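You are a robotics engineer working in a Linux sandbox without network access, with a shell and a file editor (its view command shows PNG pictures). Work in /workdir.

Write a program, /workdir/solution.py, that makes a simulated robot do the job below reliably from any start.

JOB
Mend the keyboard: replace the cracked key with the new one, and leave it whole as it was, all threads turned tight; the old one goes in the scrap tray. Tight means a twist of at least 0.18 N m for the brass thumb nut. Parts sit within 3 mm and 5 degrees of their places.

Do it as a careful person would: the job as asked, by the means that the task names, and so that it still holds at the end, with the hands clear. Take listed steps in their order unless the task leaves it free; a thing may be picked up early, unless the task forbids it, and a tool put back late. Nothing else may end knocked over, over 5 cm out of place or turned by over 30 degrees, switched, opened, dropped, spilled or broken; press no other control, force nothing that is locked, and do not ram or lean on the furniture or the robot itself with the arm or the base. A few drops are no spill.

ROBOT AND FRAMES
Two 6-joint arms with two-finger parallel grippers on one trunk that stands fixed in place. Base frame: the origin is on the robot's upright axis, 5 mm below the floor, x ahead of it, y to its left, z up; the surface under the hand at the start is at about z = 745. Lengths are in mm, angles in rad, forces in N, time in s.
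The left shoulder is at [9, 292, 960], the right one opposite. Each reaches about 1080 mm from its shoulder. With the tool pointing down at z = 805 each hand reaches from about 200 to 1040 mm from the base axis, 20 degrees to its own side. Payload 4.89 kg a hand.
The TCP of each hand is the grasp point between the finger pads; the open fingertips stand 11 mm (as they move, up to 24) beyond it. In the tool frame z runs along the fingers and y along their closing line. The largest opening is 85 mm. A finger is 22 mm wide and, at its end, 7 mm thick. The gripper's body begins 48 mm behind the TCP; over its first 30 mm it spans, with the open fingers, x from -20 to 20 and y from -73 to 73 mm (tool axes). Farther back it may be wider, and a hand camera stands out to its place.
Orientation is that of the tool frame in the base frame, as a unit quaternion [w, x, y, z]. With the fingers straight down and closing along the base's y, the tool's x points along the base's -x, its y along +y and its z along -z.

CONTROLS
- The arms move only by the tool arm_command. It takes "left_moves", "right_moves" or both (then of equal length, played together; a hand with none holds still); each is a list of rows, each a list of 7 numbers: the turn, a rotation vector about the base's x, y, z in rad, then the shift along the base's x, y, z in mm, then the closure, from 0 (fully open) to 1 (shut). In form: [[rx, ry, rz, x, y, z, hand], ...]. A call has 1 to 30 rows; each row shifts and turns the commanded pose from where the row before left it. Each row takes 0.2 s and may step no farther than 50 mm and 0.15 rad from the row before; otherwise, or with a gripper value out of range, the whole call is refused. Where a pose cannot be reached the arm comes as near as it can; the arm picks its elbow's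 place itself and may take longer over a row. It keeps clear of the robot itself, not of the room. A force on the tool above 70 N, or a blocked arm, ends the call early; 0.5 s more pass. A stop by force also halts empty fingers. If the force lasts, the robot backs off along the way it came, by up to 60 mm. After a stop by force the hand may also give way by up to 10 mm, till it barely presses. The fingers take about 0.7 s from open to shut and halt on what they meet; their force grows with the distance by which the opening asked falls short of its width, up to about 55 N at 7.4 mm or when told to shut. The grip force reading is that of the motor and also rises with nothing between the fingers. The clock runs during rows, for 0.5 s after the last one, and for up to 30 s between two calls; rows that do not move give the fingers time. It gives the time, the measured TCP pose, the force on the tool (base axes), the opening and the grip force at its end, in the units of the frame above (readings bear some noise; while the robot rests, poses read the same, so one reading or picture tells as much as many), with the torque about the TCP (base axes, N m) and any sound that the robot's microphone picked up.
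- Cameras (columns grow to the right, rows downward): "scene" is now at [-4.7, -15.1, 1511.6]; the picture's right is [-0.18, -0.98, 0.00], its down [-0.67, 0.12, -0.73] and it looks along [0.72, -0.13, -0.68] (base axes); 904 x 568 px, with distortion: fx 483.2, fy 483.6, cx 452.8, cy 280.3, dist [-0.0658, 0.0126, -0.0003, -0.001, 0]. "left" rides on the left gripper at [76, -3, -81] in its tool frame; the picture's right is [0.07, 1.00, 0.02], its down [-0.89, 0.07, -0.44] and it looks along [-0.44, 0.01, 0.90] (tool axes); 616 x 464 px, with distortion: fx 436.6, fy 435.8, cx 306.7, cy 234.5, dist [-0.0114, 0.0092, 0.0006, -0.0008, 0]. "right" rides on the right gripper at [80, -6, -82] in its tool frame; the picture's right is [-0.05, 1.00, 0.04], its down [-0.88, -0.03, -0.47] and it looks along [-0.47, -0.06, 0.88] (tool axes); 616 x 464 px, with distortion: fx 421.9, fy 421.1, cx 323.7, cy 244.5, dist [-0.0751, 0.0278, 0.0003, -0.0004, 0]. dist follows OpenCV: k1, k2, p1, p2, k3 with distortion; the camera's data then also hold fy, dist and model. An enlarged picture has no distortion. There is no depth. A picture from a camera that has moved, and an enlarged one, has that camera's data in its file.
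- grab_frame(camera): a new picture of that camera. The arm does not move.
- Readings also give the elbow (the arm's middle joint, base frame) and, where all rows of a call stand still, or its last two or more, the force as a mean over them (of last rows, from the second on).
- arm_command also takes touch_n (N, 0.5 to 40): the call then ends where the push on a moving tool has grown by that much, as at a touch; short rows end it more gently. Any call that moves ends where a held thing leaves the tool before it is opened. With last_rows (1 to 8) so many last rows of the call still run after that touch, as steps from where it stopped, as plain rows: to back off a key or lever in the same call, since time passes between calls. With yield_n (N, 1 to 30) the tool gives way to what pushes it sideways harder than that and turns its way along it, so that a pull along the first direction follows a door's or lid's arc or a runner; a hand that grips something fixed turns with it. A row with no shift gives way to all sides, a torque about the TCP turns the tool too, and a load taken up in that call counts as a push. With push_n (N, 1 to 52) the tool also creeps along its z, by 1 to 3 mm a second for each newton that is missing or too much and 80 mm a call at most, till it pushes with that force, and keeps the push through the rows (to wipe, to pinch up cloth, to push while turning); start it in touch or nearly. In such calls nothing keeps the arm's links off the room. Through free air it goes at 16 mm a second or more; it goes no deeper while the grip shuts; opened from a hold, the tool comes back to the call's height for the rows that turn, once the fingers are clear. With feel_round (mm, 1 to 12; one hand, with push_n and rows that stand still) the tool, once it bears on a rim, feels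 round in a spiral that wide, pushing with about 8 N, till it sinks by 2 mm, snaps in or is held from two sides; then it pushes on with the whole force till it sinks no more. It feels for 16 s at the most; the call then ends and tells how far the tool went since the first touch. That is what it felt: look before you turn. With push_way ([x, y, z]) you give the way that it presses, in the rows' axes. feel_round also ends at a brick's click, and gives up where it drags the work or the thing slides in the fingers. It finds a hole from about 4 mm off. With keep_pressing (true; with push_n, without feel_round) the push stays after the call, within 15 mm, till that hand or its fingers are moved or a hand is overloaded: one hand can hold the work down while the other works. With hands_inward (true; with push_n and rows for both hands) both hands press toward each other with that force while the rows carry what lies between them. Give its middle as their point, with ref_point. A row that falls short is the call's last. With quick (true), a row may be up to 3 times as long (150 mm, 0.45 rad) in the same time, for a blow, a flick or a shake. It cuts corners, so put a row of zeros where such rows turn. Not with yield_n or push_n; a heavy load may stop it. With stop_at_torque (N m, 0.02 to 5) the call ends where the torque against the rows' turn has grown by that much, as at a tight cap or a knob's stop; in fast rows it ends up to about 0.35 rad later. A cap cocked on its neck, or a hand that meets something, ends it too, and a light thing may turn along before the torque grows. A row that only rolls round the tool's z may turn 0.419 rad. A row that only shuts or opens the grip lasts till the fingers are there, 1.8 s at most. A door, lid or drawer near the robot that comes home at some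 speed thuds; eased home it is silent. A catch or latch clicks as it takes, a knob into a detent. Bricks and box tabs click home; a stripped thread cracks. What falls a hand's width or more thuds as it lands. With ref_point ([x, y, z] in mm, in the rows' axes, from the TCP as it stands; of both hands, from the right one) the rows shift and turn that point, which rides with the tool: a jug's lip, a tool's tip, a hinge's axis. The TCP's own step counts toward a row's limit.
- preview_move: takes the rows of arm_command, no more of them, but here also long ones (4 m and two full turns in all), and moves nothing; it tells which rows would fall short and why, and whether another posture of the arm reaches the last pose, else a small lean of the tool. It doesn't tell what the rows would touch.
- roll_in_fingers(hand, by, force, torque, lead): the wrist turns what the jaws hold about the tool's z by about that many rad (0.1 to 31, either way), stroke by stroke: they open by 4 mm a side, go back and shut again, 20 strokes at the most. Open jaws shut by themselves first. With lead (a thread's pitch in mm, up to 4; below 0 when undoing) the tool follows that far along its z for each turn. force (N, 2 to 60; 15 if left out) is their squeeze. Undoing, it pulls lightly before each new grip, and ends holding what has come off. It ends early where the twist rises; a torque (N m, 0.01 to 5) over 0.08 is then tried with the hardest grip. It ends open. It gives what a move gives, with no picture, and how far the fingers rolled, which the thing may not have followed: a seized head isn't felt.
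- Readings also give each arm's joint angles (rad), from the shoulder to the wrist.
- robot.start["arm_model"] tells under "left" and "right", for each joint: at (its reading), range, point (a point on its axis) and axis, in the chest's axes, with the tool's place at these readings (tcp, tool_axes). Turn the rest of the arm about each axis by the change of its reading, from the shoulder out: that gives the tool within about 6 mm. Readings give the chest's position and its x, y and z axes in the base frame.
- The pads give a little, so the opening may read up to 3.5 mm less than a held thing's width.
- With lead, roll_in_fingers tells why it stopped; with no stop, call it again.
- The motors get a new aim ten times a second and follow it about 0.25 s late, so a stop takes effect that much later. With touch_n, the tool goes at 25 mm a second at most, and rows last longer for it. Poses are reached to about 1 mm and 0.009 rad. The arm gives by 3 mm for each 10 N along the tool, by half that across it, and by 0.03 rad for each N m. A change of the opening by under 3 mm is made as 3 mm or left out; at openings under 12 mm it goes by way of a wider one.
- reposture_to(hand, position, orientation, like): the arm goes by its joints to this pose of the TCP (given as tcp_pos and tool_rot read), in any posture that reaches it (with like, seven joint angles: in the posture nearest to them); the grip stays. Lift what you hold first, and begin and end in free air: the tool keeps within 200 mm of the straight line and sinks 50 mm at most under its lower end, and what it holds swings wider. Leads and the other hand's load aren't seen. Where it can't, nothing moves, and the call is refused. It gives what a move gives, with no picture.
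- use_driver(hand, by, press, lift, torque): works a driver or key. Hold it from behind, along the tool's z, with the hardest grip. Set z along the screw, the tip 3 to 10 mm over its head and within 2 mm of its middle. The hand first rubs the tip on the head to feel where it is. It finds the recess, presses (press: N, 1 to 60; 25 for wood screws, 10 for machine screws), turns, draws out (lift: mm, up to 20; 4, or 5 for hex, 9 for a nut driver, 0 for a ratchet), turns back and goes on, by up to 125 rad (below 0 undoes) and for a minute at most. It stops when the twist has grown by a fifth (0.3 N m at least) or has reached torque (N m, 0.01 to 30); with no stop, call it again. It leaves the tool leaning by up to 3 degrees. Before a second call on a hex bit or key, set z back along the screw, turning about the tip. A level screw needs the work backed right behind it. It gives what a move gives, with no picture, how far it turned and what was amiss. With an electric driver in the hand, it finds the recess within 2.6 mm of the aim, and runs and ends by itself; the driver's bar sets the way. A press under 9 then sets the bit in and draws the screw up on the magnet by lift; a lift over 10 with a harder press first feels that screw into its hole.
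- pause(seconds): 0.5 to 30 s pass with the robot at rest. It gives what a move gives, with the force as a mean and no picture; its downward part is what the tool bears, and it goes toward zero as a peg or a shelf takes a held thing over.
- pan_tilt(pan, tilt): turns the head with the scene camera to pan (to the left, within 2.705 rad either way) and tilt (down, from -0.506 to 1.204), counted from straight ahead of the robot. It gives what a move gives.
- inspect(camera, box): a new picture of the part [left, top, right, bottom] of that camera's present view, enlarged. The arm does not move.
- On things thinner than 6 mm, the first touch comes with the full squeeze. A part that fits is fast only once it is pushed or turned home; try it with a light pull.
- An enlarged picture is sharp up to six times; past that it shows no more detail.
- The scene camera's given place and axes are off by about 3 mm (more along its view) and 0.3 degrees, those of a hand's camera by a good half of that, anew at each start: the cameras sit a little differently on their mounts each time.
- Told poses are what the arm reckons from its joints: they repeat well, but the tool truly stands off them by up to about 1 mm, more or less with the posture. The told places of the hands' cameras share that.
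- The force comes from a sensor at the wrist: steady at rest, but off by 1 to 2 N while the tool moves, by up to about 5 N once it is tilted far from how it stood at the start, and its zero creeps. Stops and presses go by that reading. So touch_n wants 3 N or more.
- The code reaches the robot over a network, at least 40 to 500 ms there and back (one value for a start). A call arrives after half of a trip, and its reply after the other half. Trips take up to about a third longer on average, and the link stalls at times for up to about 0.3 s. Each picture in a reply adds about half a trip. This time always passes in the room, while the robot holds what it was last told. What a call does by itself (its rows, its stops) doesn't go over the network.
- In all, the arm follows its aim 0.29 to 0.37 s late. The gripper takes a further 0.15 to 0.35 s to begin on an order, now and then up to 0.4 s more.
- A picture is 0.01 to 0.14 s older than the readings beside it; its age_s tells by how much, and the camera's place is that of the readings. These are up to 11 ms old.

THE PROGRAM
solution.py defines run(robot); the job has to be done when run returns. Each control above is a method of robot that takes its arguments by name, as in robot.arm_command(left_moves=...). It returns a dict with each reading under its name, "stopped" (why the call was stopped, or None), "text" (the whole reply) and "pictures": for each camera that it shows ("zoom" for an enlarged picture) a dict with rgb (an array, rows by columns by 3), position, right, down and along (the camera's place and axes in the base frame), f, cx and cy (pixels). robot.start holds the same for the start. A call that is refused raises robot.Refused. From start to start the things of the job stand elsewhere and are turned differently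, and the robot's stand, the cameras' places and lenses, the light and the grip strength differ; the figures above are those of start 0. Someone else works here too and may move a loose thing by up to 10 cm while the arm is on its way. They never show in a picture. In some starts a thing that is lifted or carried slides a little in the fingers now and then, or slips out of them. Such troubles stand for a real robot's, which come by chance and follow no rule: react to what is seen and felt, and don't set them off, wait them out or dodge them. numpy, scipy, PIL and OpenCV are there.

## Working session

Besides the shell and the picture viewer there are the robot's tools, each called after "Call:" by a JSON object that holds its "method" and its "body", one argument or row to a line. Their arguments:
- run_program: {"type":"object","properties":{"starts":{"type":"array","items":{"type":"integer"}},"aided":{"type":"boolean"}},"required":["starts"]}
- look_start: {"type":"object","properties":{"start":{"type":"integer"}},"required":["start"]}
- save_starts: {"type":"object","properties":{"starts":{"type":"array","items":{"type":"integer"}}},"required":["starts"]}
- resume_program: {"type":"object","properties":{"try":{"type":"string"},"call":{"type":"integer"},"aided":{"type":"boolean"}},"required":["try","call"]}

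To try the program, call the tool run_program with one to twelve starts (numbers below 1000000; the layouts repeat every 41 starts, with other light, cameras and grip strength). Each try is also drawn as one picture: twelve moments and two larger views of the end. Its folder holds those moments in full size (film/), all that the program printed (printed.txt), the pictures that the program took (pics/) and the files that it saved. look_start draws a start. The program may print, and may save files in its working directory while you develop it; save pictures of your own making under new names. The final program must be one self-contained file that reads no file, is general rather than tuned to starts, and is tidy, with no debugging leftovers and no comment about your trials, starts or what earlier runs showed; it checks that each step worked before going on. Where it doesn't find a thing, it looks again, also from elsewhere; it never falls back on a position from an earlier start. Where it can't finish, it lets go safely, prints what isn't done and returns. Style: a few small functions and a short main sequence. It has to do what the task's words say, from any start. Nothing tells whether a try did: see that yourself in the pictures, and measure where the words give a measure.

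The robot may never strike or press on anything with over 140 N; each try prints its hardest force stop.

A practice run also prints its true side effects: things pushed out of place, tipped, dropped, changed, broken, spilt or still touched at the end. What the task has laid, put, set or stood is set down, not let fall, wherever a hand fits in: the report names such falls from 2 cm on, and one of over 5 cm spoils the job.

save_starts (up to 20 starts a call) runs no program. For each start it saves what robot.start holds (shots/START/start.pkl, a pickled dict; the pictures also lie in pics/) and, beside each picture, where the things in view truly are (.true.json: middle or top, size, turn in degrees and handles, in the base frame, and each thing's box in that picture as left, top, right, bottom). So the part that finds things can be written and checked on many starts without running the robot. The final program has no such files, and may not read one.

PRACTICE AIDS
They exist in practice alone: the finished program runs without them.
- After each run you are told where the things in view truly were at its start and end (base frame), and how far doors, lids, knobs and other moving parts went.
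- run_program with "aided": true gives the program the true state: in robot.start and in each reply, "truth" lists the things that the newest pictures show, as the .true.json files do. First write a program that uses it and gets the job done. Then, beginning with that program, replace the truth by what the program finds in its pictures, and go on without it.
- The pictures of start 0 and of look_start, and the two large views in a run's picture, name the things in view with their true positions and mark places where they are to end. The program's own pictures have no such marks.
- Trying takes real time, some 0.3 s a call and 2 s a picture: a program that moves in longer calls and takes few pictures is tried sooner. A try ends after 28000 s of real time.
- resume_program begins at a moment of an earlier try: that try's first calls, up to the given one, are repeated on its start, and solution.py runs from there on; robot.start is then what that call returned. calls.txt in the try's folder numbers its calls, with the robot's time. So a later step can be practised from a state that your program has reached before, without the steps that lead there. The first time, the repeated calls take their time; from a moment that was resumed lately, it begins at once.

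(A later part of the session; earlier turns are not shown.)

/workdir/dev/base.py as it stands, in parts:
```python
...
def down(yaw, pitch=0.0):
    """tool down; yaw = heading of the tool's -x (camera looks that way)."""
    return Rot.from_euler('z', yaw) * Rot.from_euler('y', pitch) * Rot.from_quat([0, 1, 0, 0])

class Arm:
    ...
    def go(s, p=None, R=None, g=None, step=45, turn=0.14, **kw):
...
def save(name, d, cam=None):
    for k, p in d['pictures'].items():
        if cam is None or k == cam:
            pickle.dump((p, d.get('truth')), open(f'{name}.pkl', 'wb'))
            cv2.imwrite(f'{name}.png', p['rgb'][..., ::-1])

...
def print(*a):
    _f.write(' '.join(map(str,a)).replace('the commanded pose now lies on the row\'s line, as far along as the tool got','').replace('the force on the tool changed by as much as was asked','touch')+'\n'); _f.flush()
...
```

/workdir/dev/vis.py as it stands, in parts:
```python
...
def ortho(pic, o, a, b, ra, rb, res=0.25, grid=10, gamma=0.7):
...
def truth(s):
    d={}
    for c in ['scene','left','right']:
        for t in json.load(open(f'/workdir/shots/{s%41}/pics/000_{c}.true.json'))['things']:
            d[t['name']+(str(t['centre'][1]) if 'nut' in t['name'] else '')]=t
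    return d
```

```bash
cd /workdir; cd runs/006*; cat log.txt | grep -v '^right\|^chest\|^head' | cut -c1-300
```

```text
settle
   err [ 0.1  0.1 -0.1] [-2. -2. -3.]
   err [-0.1 -0.  -0.2] [ 8. -1.  5.]
   err [-0.4 -0.   0.7] [-4. -0. -5.]
   err [ 0.6  0.1 -0.3] [-4. -0.  5.]
   err [-0.4 -0.1  0.4] [ 6. -1. -5.]
   err [ 0.5 -0.   0.1] [-4.  2.  5.]
settle
   err [-0.6 -0.2 -0.2] [-4.  2.  3.]
   err [0.5 0.5 0.8] [10. -1. -5.]
   err [ 0.2 -0.6 -0.7] [-4. -0.  5.]
   err [ 0.2 -0.3  0.2] [-4. -0. -3.]
   err [-0.8  0.4 -0.1] [ 4.  0. -3.]
   err [ 0.4  0.4 -0.4] [4. 0. 5.]
settle
   err [-0.7 -1.   0.5] [ 4.  0. -3.]
   err [ 0.4  0.5 -0.2] [-6.  1.  5.]
   err [ 0.4  0.5 -0.3] [ 4.  2. -3.]
   err [-0.8 -0.7 -0.4] [ 1. -6. -3.]
   err [0.4 0.2 0.5] [4. 2. 5.]
   err [ 0.4 -0.6  0.4] [-6.  1.  5.]
KEY 1.2 0 0 -> [ 0.7 -0.1 27.6] [ 0.  -0.2 -0.6] [0.   0.02 0.02] 549.8 stopped in row 3 (left hand): touch; 
   sp -> [ 0.5  0.8 11.6] [-0.1  1.4  0.9] [0.24 0.02 0.01] 556.5 None
   sp -> [0.7 0.5 0.7] [-0.3  2.1  1.4] [ 0.31 -0.16  0.03] 563.2 None
KEY -1.2 0 0 -> [-1.2  0.7 19.9] [-0.6  0.1 -0.3] [0.   0.01 0.01] 570.9 stopped in row 8 (left hand): touch; 
   sp -> [-1.3  0.4  3.8] [ 0.7 -0.7 -0.3] [-0.22 -0.13  0.02] 577.6 None
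   sp -> [-1.2  0.5  0.1] [ 1.4 -1.7  1.5] [-0.31 -0.39  0.01] 584.3 None
KEY 0 1.5 0 -> [ 0.   1.3 19.7] [-0.3  0.1 -0.3] [ 0.   -0.01  0.01] 592.0 stopped in row 8 (left hand): touch; 
   sp -> [-0.2  1.   7.8] [-2.3  0.4  0.1] [-0.    0.49  0.01] 598.8 None
   sp -> [-0.4  1.1  0. ] [-3.1 -0.7  0.5] [-0.15  0.61  0.02] 605.5 None
KEY 0 -1.5 0 -> [-0.3 -0.4  0.8] [ 0.9  0.9 -0.5] [ 0.03 -0.1   0.02] 615.6 stopped in row 20 (left hand): touch; 
KEY -1 1 0.012 -> [-1.   0.8 18.2] [-0.3 -0.5  0.6] [-0.03  0.05  0.02] 623.6 stopped in row 10 (left hand): touch; 
   sp -> [-1.3  0.4 16. ] [-0.7 -0.5  0.4] [-0.14  0.14  0.02] 630.3 None
   sp -> [-1.1  0.5  0.9] [-0.7 -0.2 -0.3] [-0.12  0.12  0.02] 637.1 None
time: 637.1
left_tcp_pos: [576.9, 130.9, 819.4]
left_tool_rot: [0.003, -0.115, 0.993, -0.002]
left_ft_force: [-0.7, -0.2, -0.3]
left_moment: [-0.09, 0.02, 0.02]
left_gripper_width: 13.3
left_gripper_force: 43.6
left_joint angles: [0.281, 0.482, 0.0, 1.869, 2.356, 1.569, 0.511]
left_elbow: [247.0, 359.0, 1337.1]
left joints allow a turn about the tool's z of: [3.491, -2.443]
RAIL 1.2 0 0 -> [ 0.4  0.4 28.1] [-0.3  0.6 -0.6] [0.1  0.03 0.01] 658.2 stopped in row 6 (left hand): touch; 
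   sp -> [ 0.4  0.7 13.6] [-1.1  3.2 -1. ] [ 0.44  0.02 -0.03] 665.0 None
   home -> [0.4 0.  2.2] [0.4 0.  0.9] [0.08 0.02 0.03] 668.0 stopped in row 12 (left hand): touch; 
RAIL -1.2 0 0 -> [-1.2  0.   2.5] [-0.8  0.8  0.4] [ 0.05 -0.02  0.03] 678.9 stopped in row 24 (left hand): touch; 
   home -> [-1.1 -0.   2.5] [-0.2  0.7  0.8] [ 0.1  -0.01  0.02] 680.3 stopped in row 4 (left hand): touch; 
RAIL 0 1.5 0 -> [-0.2  0.9  8.8] [-0.4  0.5  0.4] [ 0.    0.09 -0.06] 690.3 stopped in row 19 (left hand): touch; 
   home -> [-0.3  0.9  2.6] [-0.8  0.9  0.9] [ 0.01 -0.01  0.02] 692.7 stopped in row 9 (left hand): touch; 
RAIL 0 -1 0.01 -> [ 0.2 -1.5 28.4] [ 0.2 -0.1  1. ] [ 0.05 -0.01  0.02] 700.1 stopped in row 7 (left hand): touch; 
   sp -> [-0.4 -0.2 20.5] [2.  1.2 0.1] [ 0.21 -0.44 -0.25] 706.8 None
   sp -> [-0.2 -0.3  7.6] [2.6 0.8 0.2] [ 0.2  -0.38 -0.24] 713.5 None
   home -> [ 0.2 -0.7  2.3] [0.4 0.2 0.6] [ 0.1  -0.09 -0.04] 715.8 stopped in row 9 (left hand): touch; 
RAIL -1 1 0.012 -> [ 0.1  1.8 28.3] [-0.8  0.1  1.8] [-0.09 -0.06  0.02] 723.5 stopped in row 8 (left hand): touch; 
   sp -> [-0.8  0.7 21.9] [-2.9 -0.7 -0.5] [-0.1   0.31 -0.18] 730.2 None
   sp -> [-0.1  0.8  9.9] [-2.8 -0.5  0. ] [-0.05  0.4  -0.23] 736.9 None
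   home -> [-0.3  0.9  2.2] [-0.3 -0.1  0.1] [-0.01  0.    0.02] 739.4 stopped in row 10 (left hand): touch; 
NUT 1.2 0 -> [ 0.4  0.3 13.1] [-0.5  0.1  0. ] [-0.02  0.04  0.01] 759.5 stopped in row 10 (left hand): touch; 
   sp -> [ 0.2 -0.6  6.2] [-3.9  0.6  3.4] [0.11 0.57 0.03] 766.2 None
NUT -1.2 0 -> [ 0.  -0.7  6.6] [ 0.3 -0.6 -0.1] [-0.04  0.09  0.02] 774.2 stopped in row 16 (left hand): touch; 
NUT 0 1.5 -> [ 0.2  1.  14. ] [-0.6  0.4  0.2] [-0.04  0.07  0.02] 780.8 stopped in row 9 (left hand): touch; 
   sp -> [ 0.2  0.2 12.1] [-6.   0.8  1.7] [0.17 1.07 0.  ] 787.5 None
   sp -> [ 0.3  0.3 10.3] [-6.5  1.2  3.9] [0.13 1.1  0.03] 794.3 None
   sp -> [ 0.3  0.3 10.3] [-6.4  1.1  4. ] [0.12 1.09 0.02] 801.0 None
NUT 1 -1.5 -> [ 0.6 -0.8 13.3] [ 0.1  0.8 -1. ] [ 0.1  -0.05  0.01] 807.7 stopped in row 10 (left hand): touch; 
   feel -> [-0.1 -0.6  6.6] [-1.2  1.5  0.7] [0.12 0.07 0.03] 813.5 stopped in row 3 (left hand): it sank and bears again, or is held from two sides; the commanded pose is now the measured one
['time: 813.5', "left joints allow a turn about the tool's z of: [3.316, -2.618]", 'the left tool went since the first touch: [0.1, 0.7, -3.6]', 'stopped in row 3 (left hand): it sank and bears again, or is held from two sides; the commanded pose is now the measured one']
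NUT -1 1 -> [-0.7  0.7 14.2] [-1.1 -0.1  0.5] [-0.08  0.06  0.01] 820.0 stopped in row 9 (left hand): touch; 
   feel -> [-0.1 -0.5  6.3] [-0.5  0.6  0. ] [0.02 0.   0.02] 824.3 stopped in row 3 (left hand): it sank and bears again, or is held from two sides; the commanded pose is now the measured one
['time: 824.3', "left joints allow a turn about the tool's z of: [3.316, -2.618]", 'the left tool went since the first touch: [-1.0, -0.8, -7.4]', 'stopped in row 3 (left hand): it sank and bears again, or is held from two sides; the commanded pose is now the measured one']
NUT -1 -1 -> [-0.4 -1.2 13.1] [ 0.8 -0.1 -0.6] [ 0.03 -0.1   0.01] 831.1 stopped in row 10 (left hand): touch; 
   feel -> [-0.1 -0.7  6.8] [-1.4  0.1 -0.1] [0.04 0.07 0.04] 836.0 stopped in row 3 (left hand): it sank and bears again, or is held from two sides; the commanded pose is now the measured one
['time: 836.0', "left joints allow a turn about the tool's z of: [3.316, -2.618]", 'the left tool went since the first touch: [0.0, 0.0, 0.0]', 'stopped in row 3 (left hand): it sank and bears again, or is held from two sides; the commanded pose is now the measured one']
```

```bash
cd /workdir && cat >> dev/vis.py <<'E'
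def true_frame(s):
    d=truth(s)
    nom={'c piano key':(-70.3,-75.45),'e piano key':(-23.45,-75.45),'f piano key':(0,-75.45),'g piano key':(23.45,-75.45),'a piano key':(46.85,-75.45),'b piano key':(70.3,-75.45),'key stop rail':(0,0),'name board':(0,-93.6),
     'c sharp piano key':(-60.8,-49.8),'d sharp piano key':(-32.65,-49.8),'f sharp piano key':(8.35,-49.8),'g sharp piano key':(35.05,-49.8),'a sharp piano key':(61.7,-49.8)}
    y=np.radians(d['key stop rail']['yaw']); o=np.array(d['key stop rail']['centre'])
    A=[];B=[]
    for k,t in d.items():
        if 'nut' in k: A.append(99.6*np.sign((t['centre']-o)@[np.cos(y),np.sin(y),0])+0j)
        elif k in nom: A.append(complex(*nom[k]))
        else: continue
        B.append(complex(*t['centre'][:2]))
    m,c=np.polyfit(A,B,1)
    sc=d['c piano key']['size'][1]/300
    z=np.mean([d['c piano key']['centre'][2]+15*sc,d['c piano key']['foot_top_z'][0]+30*sc,d['c piano key']['foot_top_z'][1],o[2],*(np.array(d['key stop rail']['foot_top_z'])+[6*sc,-6*sc]),d['name board']['foot_top_z'][1]-39*sc])
    return np.array([c.real,c.imag,z]),np.angle(m),sc
def ray(pic,px):
    return pic['along']+(px[0]-pic['cx'])/pic['f']*pic['right']+(px[1]-pic['cy'])/pic.get('fy',pic['f'])*pic['down']
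def onz(pic,px,z):
    r=ray(pic,px); return pic['position']+r*(z-pic['position'][2])/r[2]
E
cat > /tmp/g.py <<'E'
import sys; sys.path.insert(0,'dev')
from vis import *
pic,_=pickle.load(open('runs/002_start5/leaf.pkl','rb'))
print({k:v for k,v in pic.items() if k!='rgb'})
a,b=onz(pic,(262,538),741),onz(pic,(738,413),741);print(a,b,np.linalg.norm(a-b))
for z in (960,980,1000,1020,1040):
    c,d=onz(pic,(141,145),z),onz(pic,(680,35),z);print(z,c.round(),d.round(),np.linalg.norm(c-d))
ims=[]
for s in range(20):
    o,y,sc=true_frame(s); pic=pickle.load(open(f'shots/{s}/start.pkl','rb'))['pictures']['scene']
    u=np.array([np.cos(y),np.sin(y),0]);v=np.cross([0,0,1],u)
    im=ortho(pic,o-[0,0,59.7*sc],u,v,(-520,520),(-380,400),2.6,grid=100); cv2.putText(im,str(s),(20,40),0,.7,(0,0,255),2); ims.append(im)
cv2.imwrite('/tmp/a.png',np.vstack([np.hstack(ims[i:i+4]) for i in range(0,20,4)]))
E
python3 /tmp/g.py
```

```text
{'position': array([ -10.1,   -3.2, 1500.6]), 'right': array([-0.0423, -0.9991,  0.    ]), 'down': array([-0.7782,  0.0329, -0.6271]), 'along': array([ 0.6266, -0.0265, -0.7789]), 'f': 1358.3, 'cx': 584.1, 'cy': 691.7, 'age_s': 0.106}
[767.47136325 218.58171906 741.        ] [ 902.82757943 -174.28551203  741.        ] 415.5309453255607
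960 [969. 291. 960.] [1126. -132.  960.] 450.4679196743746
980 [933. 280. 980.] [1084. -127.  980.] 433.80243984920355
1000 [ 897.  269. 1000.] [1042. -122. 1000.] 417.1369600240324
1020 [ 860.  258. 1020.] [1000. -117. 1020.] 400.4714801988613
1040 [ 824.  247. 1040.] [ 958. -113. 1040.] 383.80600037369015
```

View /tmp/a.png

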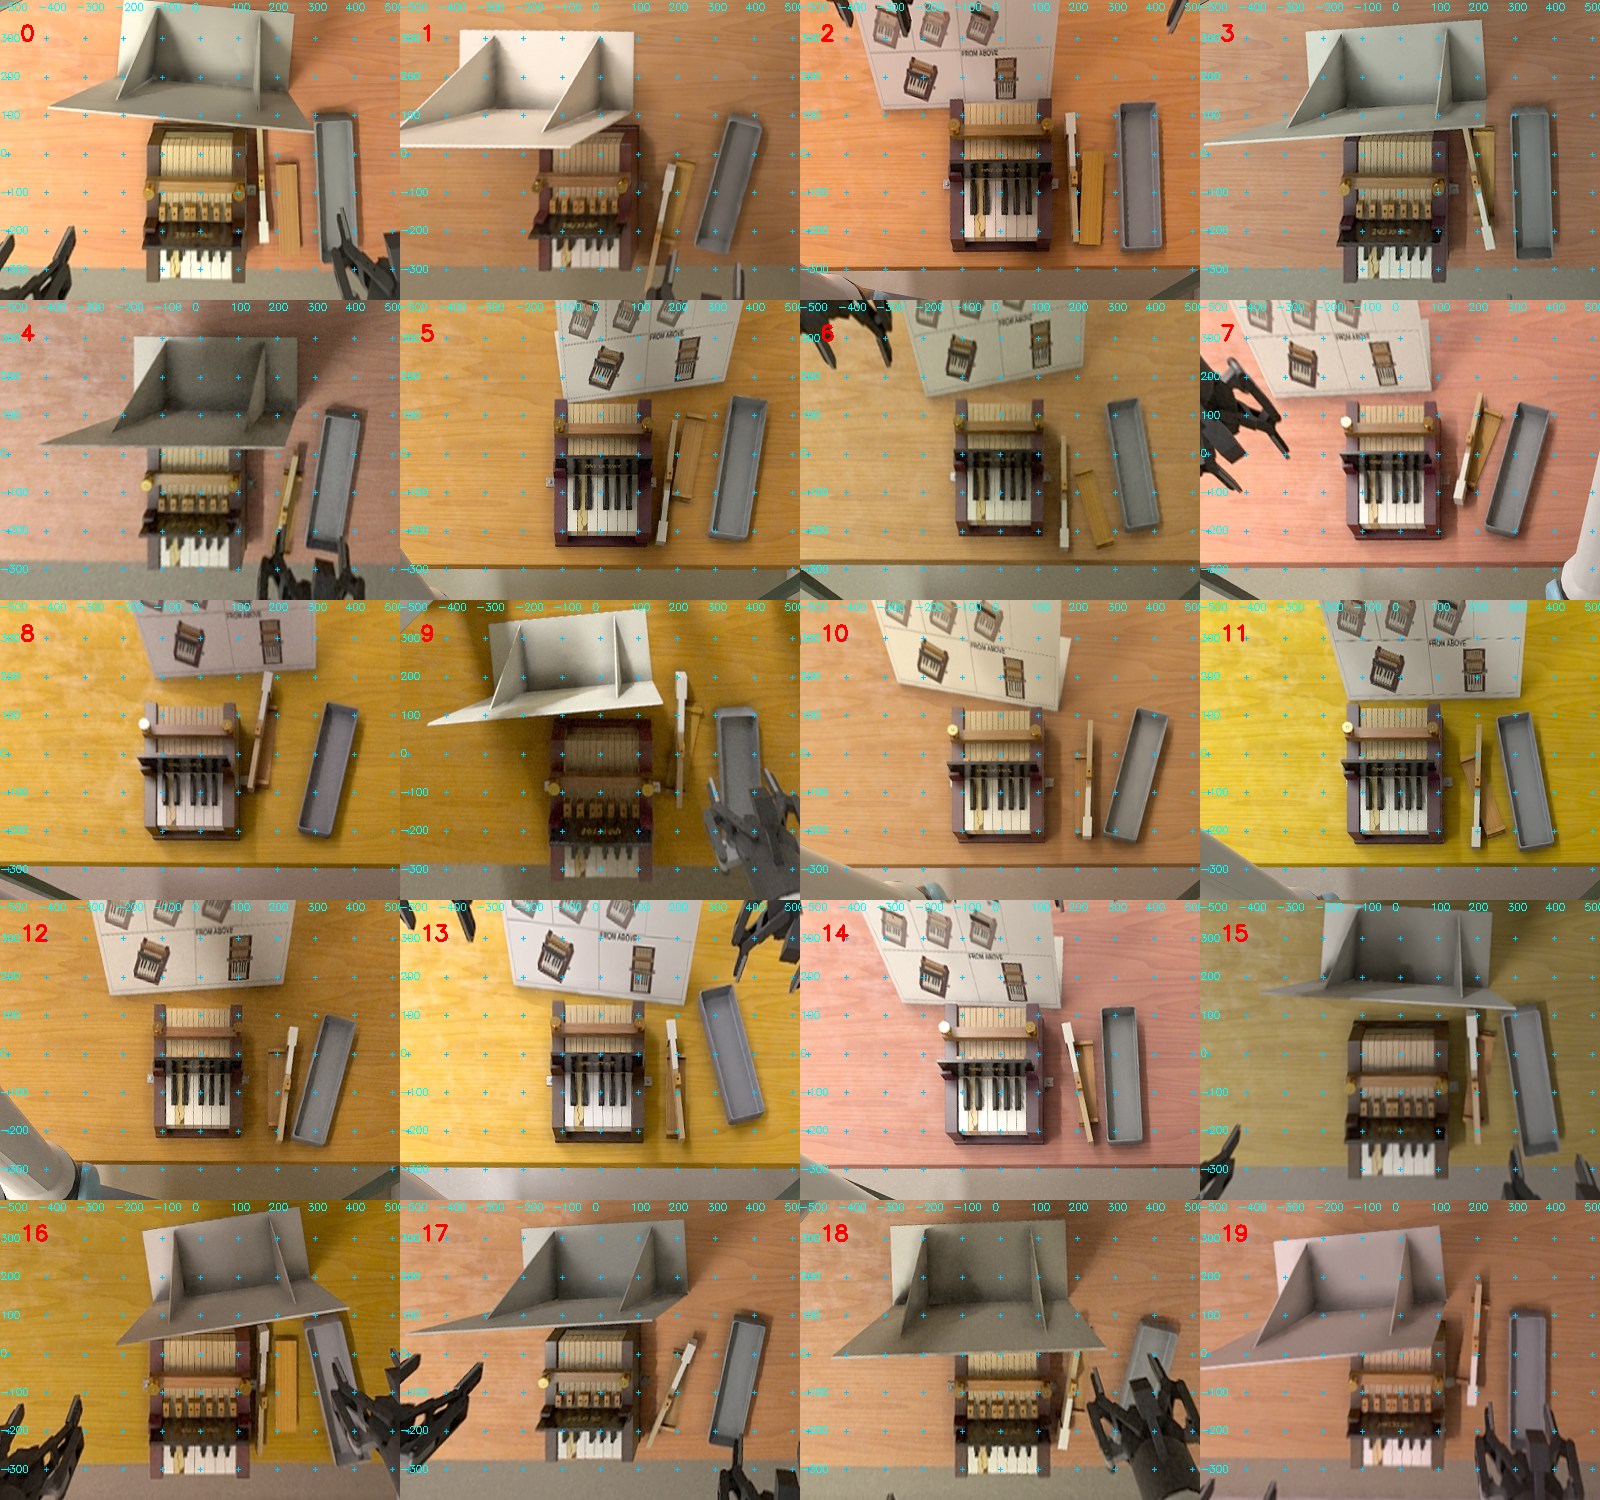

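```bash
cd /workdir && cat dev/base.py - > solution.py <<'E'
def run(robot):
    global print
    L = Arm(robot, 'left')
    P=print; print=lambda *a:None
    L.go([600,130,950],down(0)); p0=L.p.copy(); R0=L.R
    def rep(): P(np.round(L.p-p0,1),np.round(1000*(L.R*R0.inv()).as_rotvec(),1),'|',np.round(L.pos-p0,1),np.round(1000*(L.rot*R0.inv()).as_rotvec()),L.last['left_joint angles'][3:])
    rep()
    for d in [.25]*8+[-.25]*6: L.go(L.p+[d,0,0]); rep()
    for d in [.002]*8+[-.002]*6: L.go(R=Rot.from_rotvec([0,0,d])*L.R); rep()
    for d in [.003]*6: L.go(R=Rot.from_rotvec([d,0,0])*L.R); rep()
    for i in range(4):
        L.go(L.p+[0,0,5]); L.go(L.p-[0,0,5]); rep()
    for i in range(4):
        L.go(R=Rot.from_rotvec([0,0,.05])*L.R);L.go(R=Rot.from_rotvec([0,0,-.048])*L.R); rep()
    for i in range(6):
        L.go(L.p-[0,0,2]); rep()
E
```

```text
(no output)
```

Call:
{"method": "run_program", "body": {
  "starts": [5],
  "aided": true
}}

```text
start 5: the program ran to its end; ended at 53 s after 57 calls; force stops 0; side effects: none; picture: runs/007_start5/film.png
truly, at the start (base frame, mm): c piano key middle [562.0, 151.0, 784.0], turned -77.0 degrees; c sharp piano key middle [590.0, 148.0, 785.0], turned -77.0 degrees; new key middle [607.0, -84.0, 753.0], turned -84.0 degrees; d sharp piano key middle [596.0, 120.0, 785.0], turned -77.0 degrees; e piano key middle [572.0, 104.0, 784.0], turned -77.0 degrees; f piano key middle [578.0, 81.0, 784.0], turned -77.0 degrees; f sharp piano key middle [605.0, 78.0, 785.0], turned -77.0 degrees; g piano key middle [583.0, 58.0, 784.0], turned -77.0 degrees; g sharp piano key middle [611.0, 52.0, 785.0], turned -77.0 degrees; a piano key middle [588.0, 34.0, 784.0], turned -77.0 degrees; a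 sharp piano key middle [617.0, 25.0, 785.0], turned -77.0 degrees; b piano key middle [593.0, 11.0, 784.0], turned -77.0 degrees; key stop rail middle [653.0, 98.0, 799.0], turned -77.0 degrees; name board middle [559.0, 77.0, 816.0], turned -77.0 degrees; brass thumb nut middle [631.0, 198.0, 813.0], turned -77.0 degrees; brass thumb nut middle [676.0, -2.0, 813.0], turned -77.0 degrees
truly, at the end (base frame, mm): c piano key middle [562.0, 151.0, 784.0], turned -77.0 degrees; c sharp piano key middle [590.0, 148.0, 785.0], turned -77.0 degrees; new key middle [607.0, -84.0, 753.0], turned -84.0 degrees; d sharp piano key middle [596.0, 120.0, 785.0], turned -77.0 degrees; e piano key middle [572.0, 104.0, 784.0], turned -77.0 degrees; f piano key middle [578.0, 81.0, 784.0], turned -77.0 degrees; f sharp piano key middle [605.0, 78.0, 785.0], turned -77.0 degrees; g piano key middle [583.0, 58.0, 784.0], turned -77.0 degrees; g sharp piano key middle [611.0, 52.0, 785.0], turned -77.0 degrees; a piano key middle [588.0, 34.0, 784.0], turned -77.0 degrees; a sharp piano key middle [617.0, 25.0, 785.0], turned -77.0 degrees; b piano key middle [593.0, 11.0, 784.0], turned -77.0 degrees; key stop rail middle [653.0, 98.0, 799.0], turned -77.0 degrees; name board middle [559.0, 77.0, 816.0], turned -77.0 degrees; brass thumb nut middle [631.0, 198.0, 813.0], turned -77.0 degrees; brass thumb nut middle [676.0, -2.0, 813.0], turned -77.0 degrees
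```

```bash
cd /workdir; cd runs/007*; cat log.txt | tr -s ' '
```

```text
[0. 0. 0.] [0. 0. 0.] | [-0.3 0.5 0. ] [2. 0. 0.] [1.669, 2.012, 1.573, 0.274]
[0.2 0. 0. ] [0. 0. 0.] | [-0.2 0.9 0.3] [0. 0. 0.] [1.67, 2.014, 1.571, 0.272]
[0.5 0. 0. ] [0. 0. 0.] | [-0.2 0.9 0.3] [0. 0. 0.] [1.67, 2.014, 1.571, 0.272]
[0.8 0. 0. ] [0. 0. 0.] | [0.8 0.7 0.1] [0. 0. 0.] [1.667, 2.012, 1.571, 0.271]
[1. 0. 0.] [0. 0. 0.] | [0.7 0.7 0.2] [0. 0. 0.] [1.667, 2.012, 1.571, 0.271]
[1.2 0. 0. ] [0. 0. 0.] | [0.7 0.7 0.2] [0. 0. 0.] [1.667, 2.012, 1.571, 0.271]
[1.5 0. 0. ] [0. 0. 0.] | [0.7 0.7 0.2] [0. 0. 0.] [1.667, 2.012, 1.571, 0.271]
[1.8 0. 0. ] [0. 0. 0.] | [0.7 0.7 0.2] [0. 0. 0.] [1.667, 2.012, 1.571, 0.271]
[2. 0. 0.] [0. 0. 0.] | [1.6 0.7 0. ] [0. 0. 0.] [1.663, 2.012, 1.571, 0.271]
[1.8 0. 0. ] [0. 0. 0.] | [1.6 0.7 0.1] [0. 0. 0.] [1.663, 2.012, 1.571, 0.271]
[1.5 0. 0. ] [0. 0. 0.] | [0.8 0.7 0.3] [0. 0. 0.] [1.667, 2.012, 1.571, 0.271]
[1.2 0. 0. ] [0. 0. 0.] | [0.7 0.7 0.2] [0. 0. 0.] [1.667, 2.012, 1.571, 0.271]
[1. 0. 0.] [0. 0. 0.] | [0.7 0.7 0.2] [0. 0. 0.] [1.667, 2.012, 1.571, 0.271]
[0.8 0. 0. ] [0. 0. 0.] | [0.7 0.7 0.2] [0. 0. 0.] [1.667, 2.012, 1.571, 0.271]
[0.5 0. 0. ] [0. 0. 0.] | [0.7 0.7 0.2] [0. 0. 0.] [1.667, 2.012, 1.571, 0.271]
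[0.5 0. 0. ] [0. 0. 2.] | [0.7 0.7 0.2] [0. 0. 0.] [1.667, 2.012, 1.571, 0.271]
[0.5 0. 0. ] [0. 0. 4.] | [0.7 0.7 0.2] [0. 0. 0.] [1.667, 2.012, 1.571, 0.271]
[0.5 0. 0. ] [0. 0. 6.] | [0.7 0.7 0.2] [0. 0. 8.] [1.667, 2.012, 1.571, 0.279]
[0.5 0. 0. ] [0. 0. 8.] | [0.7 0.7 0.2] [0. 0. 8.] [1.667, 2.012, 1.571, 0.279]
[0.5 0. 0. ] [ 0. 0. 10.] | [0.7 0.7 0.2] [0. 0. 8.] [1.667, 2.012, 1.571, 0.279]
[0.5 0. 0. ] [ 0. 0. 12.] | [0.7 0.7 0.2] [0. 0. 8.] [1.667, 2.012, 1.571, 0.279]
[0.5 0. 0. ] [ 0. 0. 14.] | [0.7 0.7 0.2] [0. 0. 8.] [1.667, 2.012, 1.571, 0.279]
[0.5 0. 0. ] [ 0. 0. 16.] | [0.7 0.7 0.2] [ 0. 0. 18.] [1.667, 2.012, 1.571, 0.29]
[0.5 0. 0. ] [ 0. 0. 14.] | [0.7 0.7 0.2] [ 0. 0. 18.] [1.667, 2.012, 1.571, 0.288]
[0.5 0. 0. ] [ 0. 0. 12.] | [0.7 0.7 0.2] [0. 0. 8.] [1.667, 2.012, 1.571, 0.279]
[0.5 0. 0. ] [ 0. 0. 10.] | [0.7 0.7 0.2] [0. 0. 8.] [1.667, 2.012, 1.571, 0.279]
[0.5 0. 0. ] [0. 0. 8.] | [0.7 0.7 0.2] [0. 0. 8.] [1.667, 2.012, 1.571, 0.279]
[0.5 0. 0. ] [0. 0. 6.] | [0.7 0.7 0.2] [0. 0. 8.] [1.667, 2.012, 1.571, 0.279]
[0.5 0. 0. ] [0. 0. 4.] | [0.7 0.7 0.2] [0. 0. 8.] [1.667, 2.012, 1.571, 0.279]
[0.5 0. 0. ] [ 3. -0. 4.] | [0.7 0.7 0.2] [0. 0. 8.] [1.667, 2.012, 1.571, 0.279]
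[0.5 0. 0. ] [ 6. -0. 4.] | [0.7 0.7 0.1] [8. 0. 0.] [1.663, 2.009, 1.58, 0.274]
[0.5 0. 0. ] [ 9. -0. 4.] | [0.7 0.6 0.2] [8. 0. 0.] [1.663, 2.009, 1.58, 0.274]
[0.5 0. 0. ] [12. -0. 4.] | [0.7 0.6 0.2] [8. 0. 0.] [1.663, 2.009, 1.58, 0.274]
[0.5 0. 0. ] [15. -0. 4.] | [0.7 0.6 0.2] [18. 0. 0.] [1.66, 2.005, 1.588, 0.279]
[0.5 0. 0. ] [18. -0. 4.] | [0.7 0.5 0.1] [18. 0. 0.] [1.66, 2.005, 1.588, 0.279]
[0.5 0. 0. ] [18. -0. 4.] | [0.8 0.5 0.1] [18. 0. 0.] [1.66, 2.005, 1.588, 0.278]
[0.5 0. 0. ] [18. -0. 4.] | [0.6 0.6 0.1] [18. 0. 0.] [1.66, 2.005, 1.588, 0.278]
[0.5 0. 0. ] [18. -0. 4.] | [0.8 0.6 0.1] [18. 0. 0.] [1.66, 2.005, 1.588, 0.278]
[0.5 0. 0. ] [18. -0. 4.] | [0.8 0.9 0. ] [18. 0. 0.] [1.66, 2.005, 1.588, 0.278]
[0.5 0. 0. ] [18. -0. 6.] | [0.8 0.9 0. ] [18. 0. 8.] [1.66, 2.005, 1.588, 0.286]
[0.5 0. 0. ] [18. 0. 8.] | [0.8 1. 0. ] [18. 0. 6.] [1.66, 2.005, 1.588, 0.283]
[0.5 0. 0. ] [18. 0. 10.] | [ 0.8 1. -0.1] [18. 0. 8.] [1.66, 2.005, 1.588, 0.284]
[0.5 0. 0. ] [18. 0. 12.] | [ 0.8 -0.4 0.2] [18. 0. 14.] [1.66, 2.005, 1.588, 0.293]
[ 0.5 0. -2. ] [18. 0. 12.] | [ 0.6 -0.1 -2. ] [18. 0. 14.] [1.662, 2.011, 1.588, 0.293]
[ 0.5 0. -4. ] [18. 0. 12.] | [ 0.7 -0.2 -4. ] [18. 0. 14.] [1.665, 2.016, 1.588, 0.293]
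[ 0.5 0. -6. ] [18. 0. 12.] | [ 0.7 -0.2 -6. ] [18. 0. 14.] [1.667, 2.019, 1.588, 0.293]
[ 0.5 0. -8. ] [18. 0. 12.] | [ 0.8 0. -7.9] [18. 0. 14.] [1.67, 2.025, 1.588, 0.293]
[ 0.5 0. -10. ] [18. 0. 12.] | [-0.2 -0.1 -9.9] [18. -2. 14.] [1.676, 2.03, 1.588, 0.293]
[ 0.5 0. -12. ] [18. 0. 12.] | [ -0.3 0. -12. ] [18. 0. 14.] [1.677, 2.035, 1.588, 0.293]
```

```bash
cd /workdir && mkdir -p src && cat > src/00_head.py <<'E'
"""Replace the cracked D key of the one-octave keyboard.

The name board, the thumb nuts and the stop rail come off and wait on the table, the
cracked key goes to the scrap tray, the new key onto its pins, and all goes back on.
Things are found by matching the edges of simple solid models to the pictures.
Poses are 4 x 4 matrices in the base frame; lengths are in mm, angles in rad.
"""
from functools import cache
from itertools import product

import cv2
import numpy as np
from numpy.linalg import inv, norm
from scipy.spatial.transform import Rotation

PI = np.pi
UP = np.array([0.0, 0.0, 1.0])


class Trouble(Exception):
    """A step did not work."""


# ---------------------------------------------------------------- poses

def shift(x=0.0, y=0.0, z=0.0):
    pose = np.eye(4)
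    pose[:3, 3] = x, y, z
    return pose


def turn(x=0.0, y=0.0, z=0.0):
    pose = np.eye(4)
    pose[:3, :3] = cv2.Rodrigues(np.array([x, y, z], float))[0]
    return pose


def place(pose):
    return pose[:3, 3]


def heading(pose):
    return np.arctan2(pose[1, 0], pose[0, 0])


def carry(pose, points):
    return np.asarray(points) @ pose[:3, :3].T + place(pose)


def step_between(a, b):
    """The turn and the shift, in base axes, that lead from pose a to pose b."""
    return np.r_[Rotation.from_matrix(b[:3, :3] @ a[:3, :3].T).as_rotvec(), place(b) - place(a)]


def unit(vectors):
    return vectors / (norm(vectors, axis=-1, keepdims=True) + 1e-12)


def wrap(angle):
    return (angle + PI) % (2 * PI) - PI


DOWN = turn(y=PI)


E
cat > src/30_arm.py <<'E'
# ---------------------------------------------------------------- arms

def lean_and_yaw(tool):
    """A tool's orientation as a lean away from straight down and a yaw about its own axis."""
    axis = np.cross(tool[:3, 2], UP)
    lean = unit(axis) * np.arccos(np.clip(-tool[2, 2], -1, 1))
    return lean, heading(turn(*-lean) @ tool @ DOWN)


def tool_at(point, yaw, lean=(0, 0, 0)):
    return shift(*point) @ turn(*lean) @ turn(z=yaw) @ DOWN


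class Arm:
    """One arm with its gripper and its camera."""

    def __init__(self, robot, side):
        self.robot, self.side = robot, side
        self.base = np.add(robot.start["chest position"], robot.start["arm_model"][side]["point"][0])
        self.rest = tool_at(self.base + [370, 50 * np.sign(self.base[1]), 240], 0)
        self.read(robot.start)
        self.aim, self.closure = self.tool, 0.0
        self.camera = Camera(robot, side, self)

    def read(self, reply):
        w, x, y, z = reply[self.side + "_tool_rot"]
        self.tool = shift(*reply[self.side + "_tcp_pos"])
        self.tool[:3, :3] = Rotation.from_quat([x, y, z, w]).as_matrix()
        self.width = reply[self.side + "_gripper_width"]
        self.force = np.array(reply[self.side + "_ft_force"])
        return reply

    def send(self, steps, **options):
        """Play the steps; tell why they were stopped, if they were."""
        rows = [[*map(float, step), self.closure] for step in steps]
        for first in range(0, len(rows), 30):
            reply = self.robot.arm_command(**{self.side + "_moves": rows[first:first + 30]}, **options)
            if self.read(reply)["stopped"]:
                self.aim = self.tool
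                return reply["stopped"]
        return None

    def open(self, width):
        self.closure = float(np.clip(1 - width / 85, 0, 1))
        self.send(np.zeros((3, 6)))

    def bearing(self, tool):
        """The direction in which the arm points from its base to hold the tool so."""
        wrist = carry(tool, [0, 0, -242]) - self.base
        return np.arctan2(wrist[1], wrist[0]) + np.sign(self.base[1]) * np.arcsin(134 / max(norm(wrist[:2]), 134))

    def roll(self, tool):
        return wrap(lean_and_yaw(tool)[1] - self.bearing(tool))

    def links(self, tool):
        """Centres of 45 mm balls that cover the arm's underside; None if the pose is out of reach."""
        ahead = turn(z=self.bearing(tool))[:3, 0]
        inward = np.cross(ahead, UP) * np.sign(self.base[1])
        hand = carry(tool, [0, 0, -242])
        knee = hand - 100 * unit(np.cross(tool[:3, 2], np.cross(UP, ahead)))
        wrist = knee - 134 * inward
        span = wrist - self.base
        if not 250 < norm(span) < 803 or abs(self.roll(tool)) > 2.75:
            return None
        along = (425 ** 2 - 392 ** 2 + span @ span) / (2 * norm(span))
        raised = np.cross(unit(span), np.cross(UP, ahead))
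        elbow = self.base + along * unit(span) + np.sqrt(425 ** 2 - along ** 2) * raised - 15 * UP
        bones = [(self.base + 138 * inward - 15 * UP, elbow + 138 * inward), (elbow, wrist),
                 (wrist, knee), (knee, hand), (hand, carry(tool, [0, 0, -20])), (hand, carry(tool, [75, 0, -95]))]
        return np.vstack([np.linspace(a, b, 9) for a, b in bones])

    def path(self, a, b, stride=40):
        """Poses from a to b on a straight line, turning the way round that the wrist allows."""
        leans = lean_and_yaw(a)[0], lean_and_yaw(b)[0]
        yaws = self.bearing(a) + self.roll(a), self.bearing(b) + self.roll(b)
        angle = abs(yaws[1] - yaws[0]) + norm(leans[1] - leans[0])
        count = 2 + int(max(norm(place(b) - place(a)) / stride, angle / 0.14))
        return [tool_at(*state) for state in
                zip(np.linspace(place(a), place(b), count), np.linspace(*yaws, count), np.linspace(*leans, count))]

    def follow(self, poses, **options):
        stopped = self.send(map(step_between, poses, poses[1:]), **options)
        missed = step_between(self.tool, poses[-1])
        self.aim = self.tool if stopped or norm(missed[3:]) > 4 or norm(missed[:3]) > 0.04 else poses[-1]
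        return stopped

    def move(self, goal, stride=40, **options):
        return self.follow(self.path(self.aim, goal, stride), **options)


E
cat > src/20_see.py <<'E'
# ---------------------------------------------------------------- seeing

def camera_pose(picture):
    pose = shift(*picture["position"])
    pose[:3, :3] = np.transpose([picture["right"], picture["down"], picture["along"]])
    return pose


def project(picture, eye, points):
    local = carry(inv(eye), points)
    return local[..., :2] / np.maximum(local[..., 2:], 1) * picture["f"] + [picture["cx"], picture["cy"]]


def sample(image, pixels):
    return cv2.remap(image, pixels.astype(np.float32), None, cv2.INTER_LINEAR, borderMode=cv2.BORDER_REPLICATE)


class View:
    """An undistorted picture in log colour, with the poses of its camera and of the hand that bore it."""

    def __init__(self, picture, eye, tool=None, width=0):
        self.picture, self.eye, self.tool, self.width = picture, eye, tool, width
        self.image = np.log(cv2.GaussianBlur(picture["rgb"].astype(np.float32), (0, 0), 0.8) + 30)

    def pixels(self, points):
        return project(self.picture, self.eye, points)

    def shows(self, points):
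        """Which of the points lie in the picture and are not behind the fingers."""
        pixels = self.pixels(points)
        seen = np.all((pixels > 3) & (pixels < np.array(self.image.shape[1::-1]) - 4), axis=1)
        if self.tool is not None:
            back = inv(self.tool)
            seen &= fingers(round(self.width)).cast(place(back @ self.eye), carry(back, points))[0] > 1
        return seen


class Camera:
    """The scene camera or a hand's; `error` is what its told pose is off by."""

    def __init__(self, robot, name, arm=None):
        self.robot, self.name, self.arm = robot, name, arm
        self.lens = robot.start["pictures"][name]
        self.mount = inv(arm.tool if arm else np.eye(4)) @ camera_pose(self.lens)
        self.error = np.eye(4)

    def look(self, points=None):
        """A picture of the whole view, or one enlarged around the points."""
        size = np.array(self.lens["rgb"].shape[1::-1])
        low, high = 0 * size, size
        if points is not None:
            eye = self.arm.tool @ self.mount if self.arm else self.mount
            pixels = np.clip(project(self.lens, eye, points), 0, size)
            half = size / 2 * np.clip(max((np.ptp(pixels, axis=0) + 30) / size), 0.2, 1)
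            middle = np.clip((pixels.min(0) + pixels.max(0)) / 2, half, size - half)
            low, high = middle - half, middle + half
        box = [int(round(x)) for x in (*low, *high)]
        picture = self.robot.inspect(camera=self.name, box=box)["pictures"]["zoom"]
        told = camera_pose(picture)
        if self.arm:
            return View(picture, told @ self.error, told @ inv(self.mount), self.arm.width)
        return View(picture, told @ self.error)


E
cat > dev/collect.py <<'E'
import pickle
def run(robot):
    tr={t['name']:t for t in robot.start['truth']}
    kb=shift(*tr['key stop rail']['centre'])@turn(z=np.radians(tr['key stop rail']['yaw']))
    arms=[Arm(robot,s) for s in ('left','right')]
    out={}
    def keep(n,v): out[n]=(v.picture,v.eye,v.tool,v.width)
    for a in arms:
        a.move(shift(z=1200-a.tool[2,3])@a.aim); a.move(a.rest)
    sc=Camera(robot,'scene')
    keep('scene',sc.look()); keep('scene2',sc.look(carry(kb,[[-140,-250,-60],[140,-250,-60],[-140,100,30],[140,100,30]])))
    keep('scene3',sc.look(carry(kb,[[110,-300,-60],[480,-300,-60],[110,200,-60],[480,200,-60]])))
    c=carry(kb,[0,-70,0]); a=min(arms,key=lambda a:norm(a.base-c))
    def view(n,p,yaw,D,lean=0,zoom=None):
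        for extra in (0,.15,.3,.45,.6):
          for dy in (0,.25,-.25,.5,-.5):
            out_=unit(np.cross(p-a.base,UP))
            T=tool_at(p,yaw+dy,out_*(lean+extra))@shift(-78+D*np.sin(.36),0,81-D*np.cos(.36))
            if a.links(T) is not None:
                a.move(shift(z=max(0,1080-a.aim[2,3]))@a.aim); a.move(shift(z=max(0,1080-T[2,3]))@T);s=a.move(T)
                if s or norm(place(a.tool)-place(T))>2: print(n,s,place(a.tool)-place(T))
                keep(n,a.camera.look(zoom)); return
        print('no view',n)
    y=heading(kb)
    for i in range(4): view(f'kb{i}',c,y+i*PI/2,250)
    view('kb4',c,y,230,.4); view('kb5',c,y+PI,230,.4); view('kb6',c,y,400)
    k=np.array(tr['new key']['centre'])
    view('key0',k,y,450);view('key1',k,y+PI,320);view('key2',k,y,300)
    view('tray0',carry(kb,[330,-50,-50]),y,450);view('tray1',carry(kb,[330,-50,-50]),y+PI,450)
    pickle.dump(out,open('views.pkl','wb'))
E
cat src/00_head.py src/20_see.py src/30_arm.py dev/collect.py > solution.py
```

```text
(no output)
```

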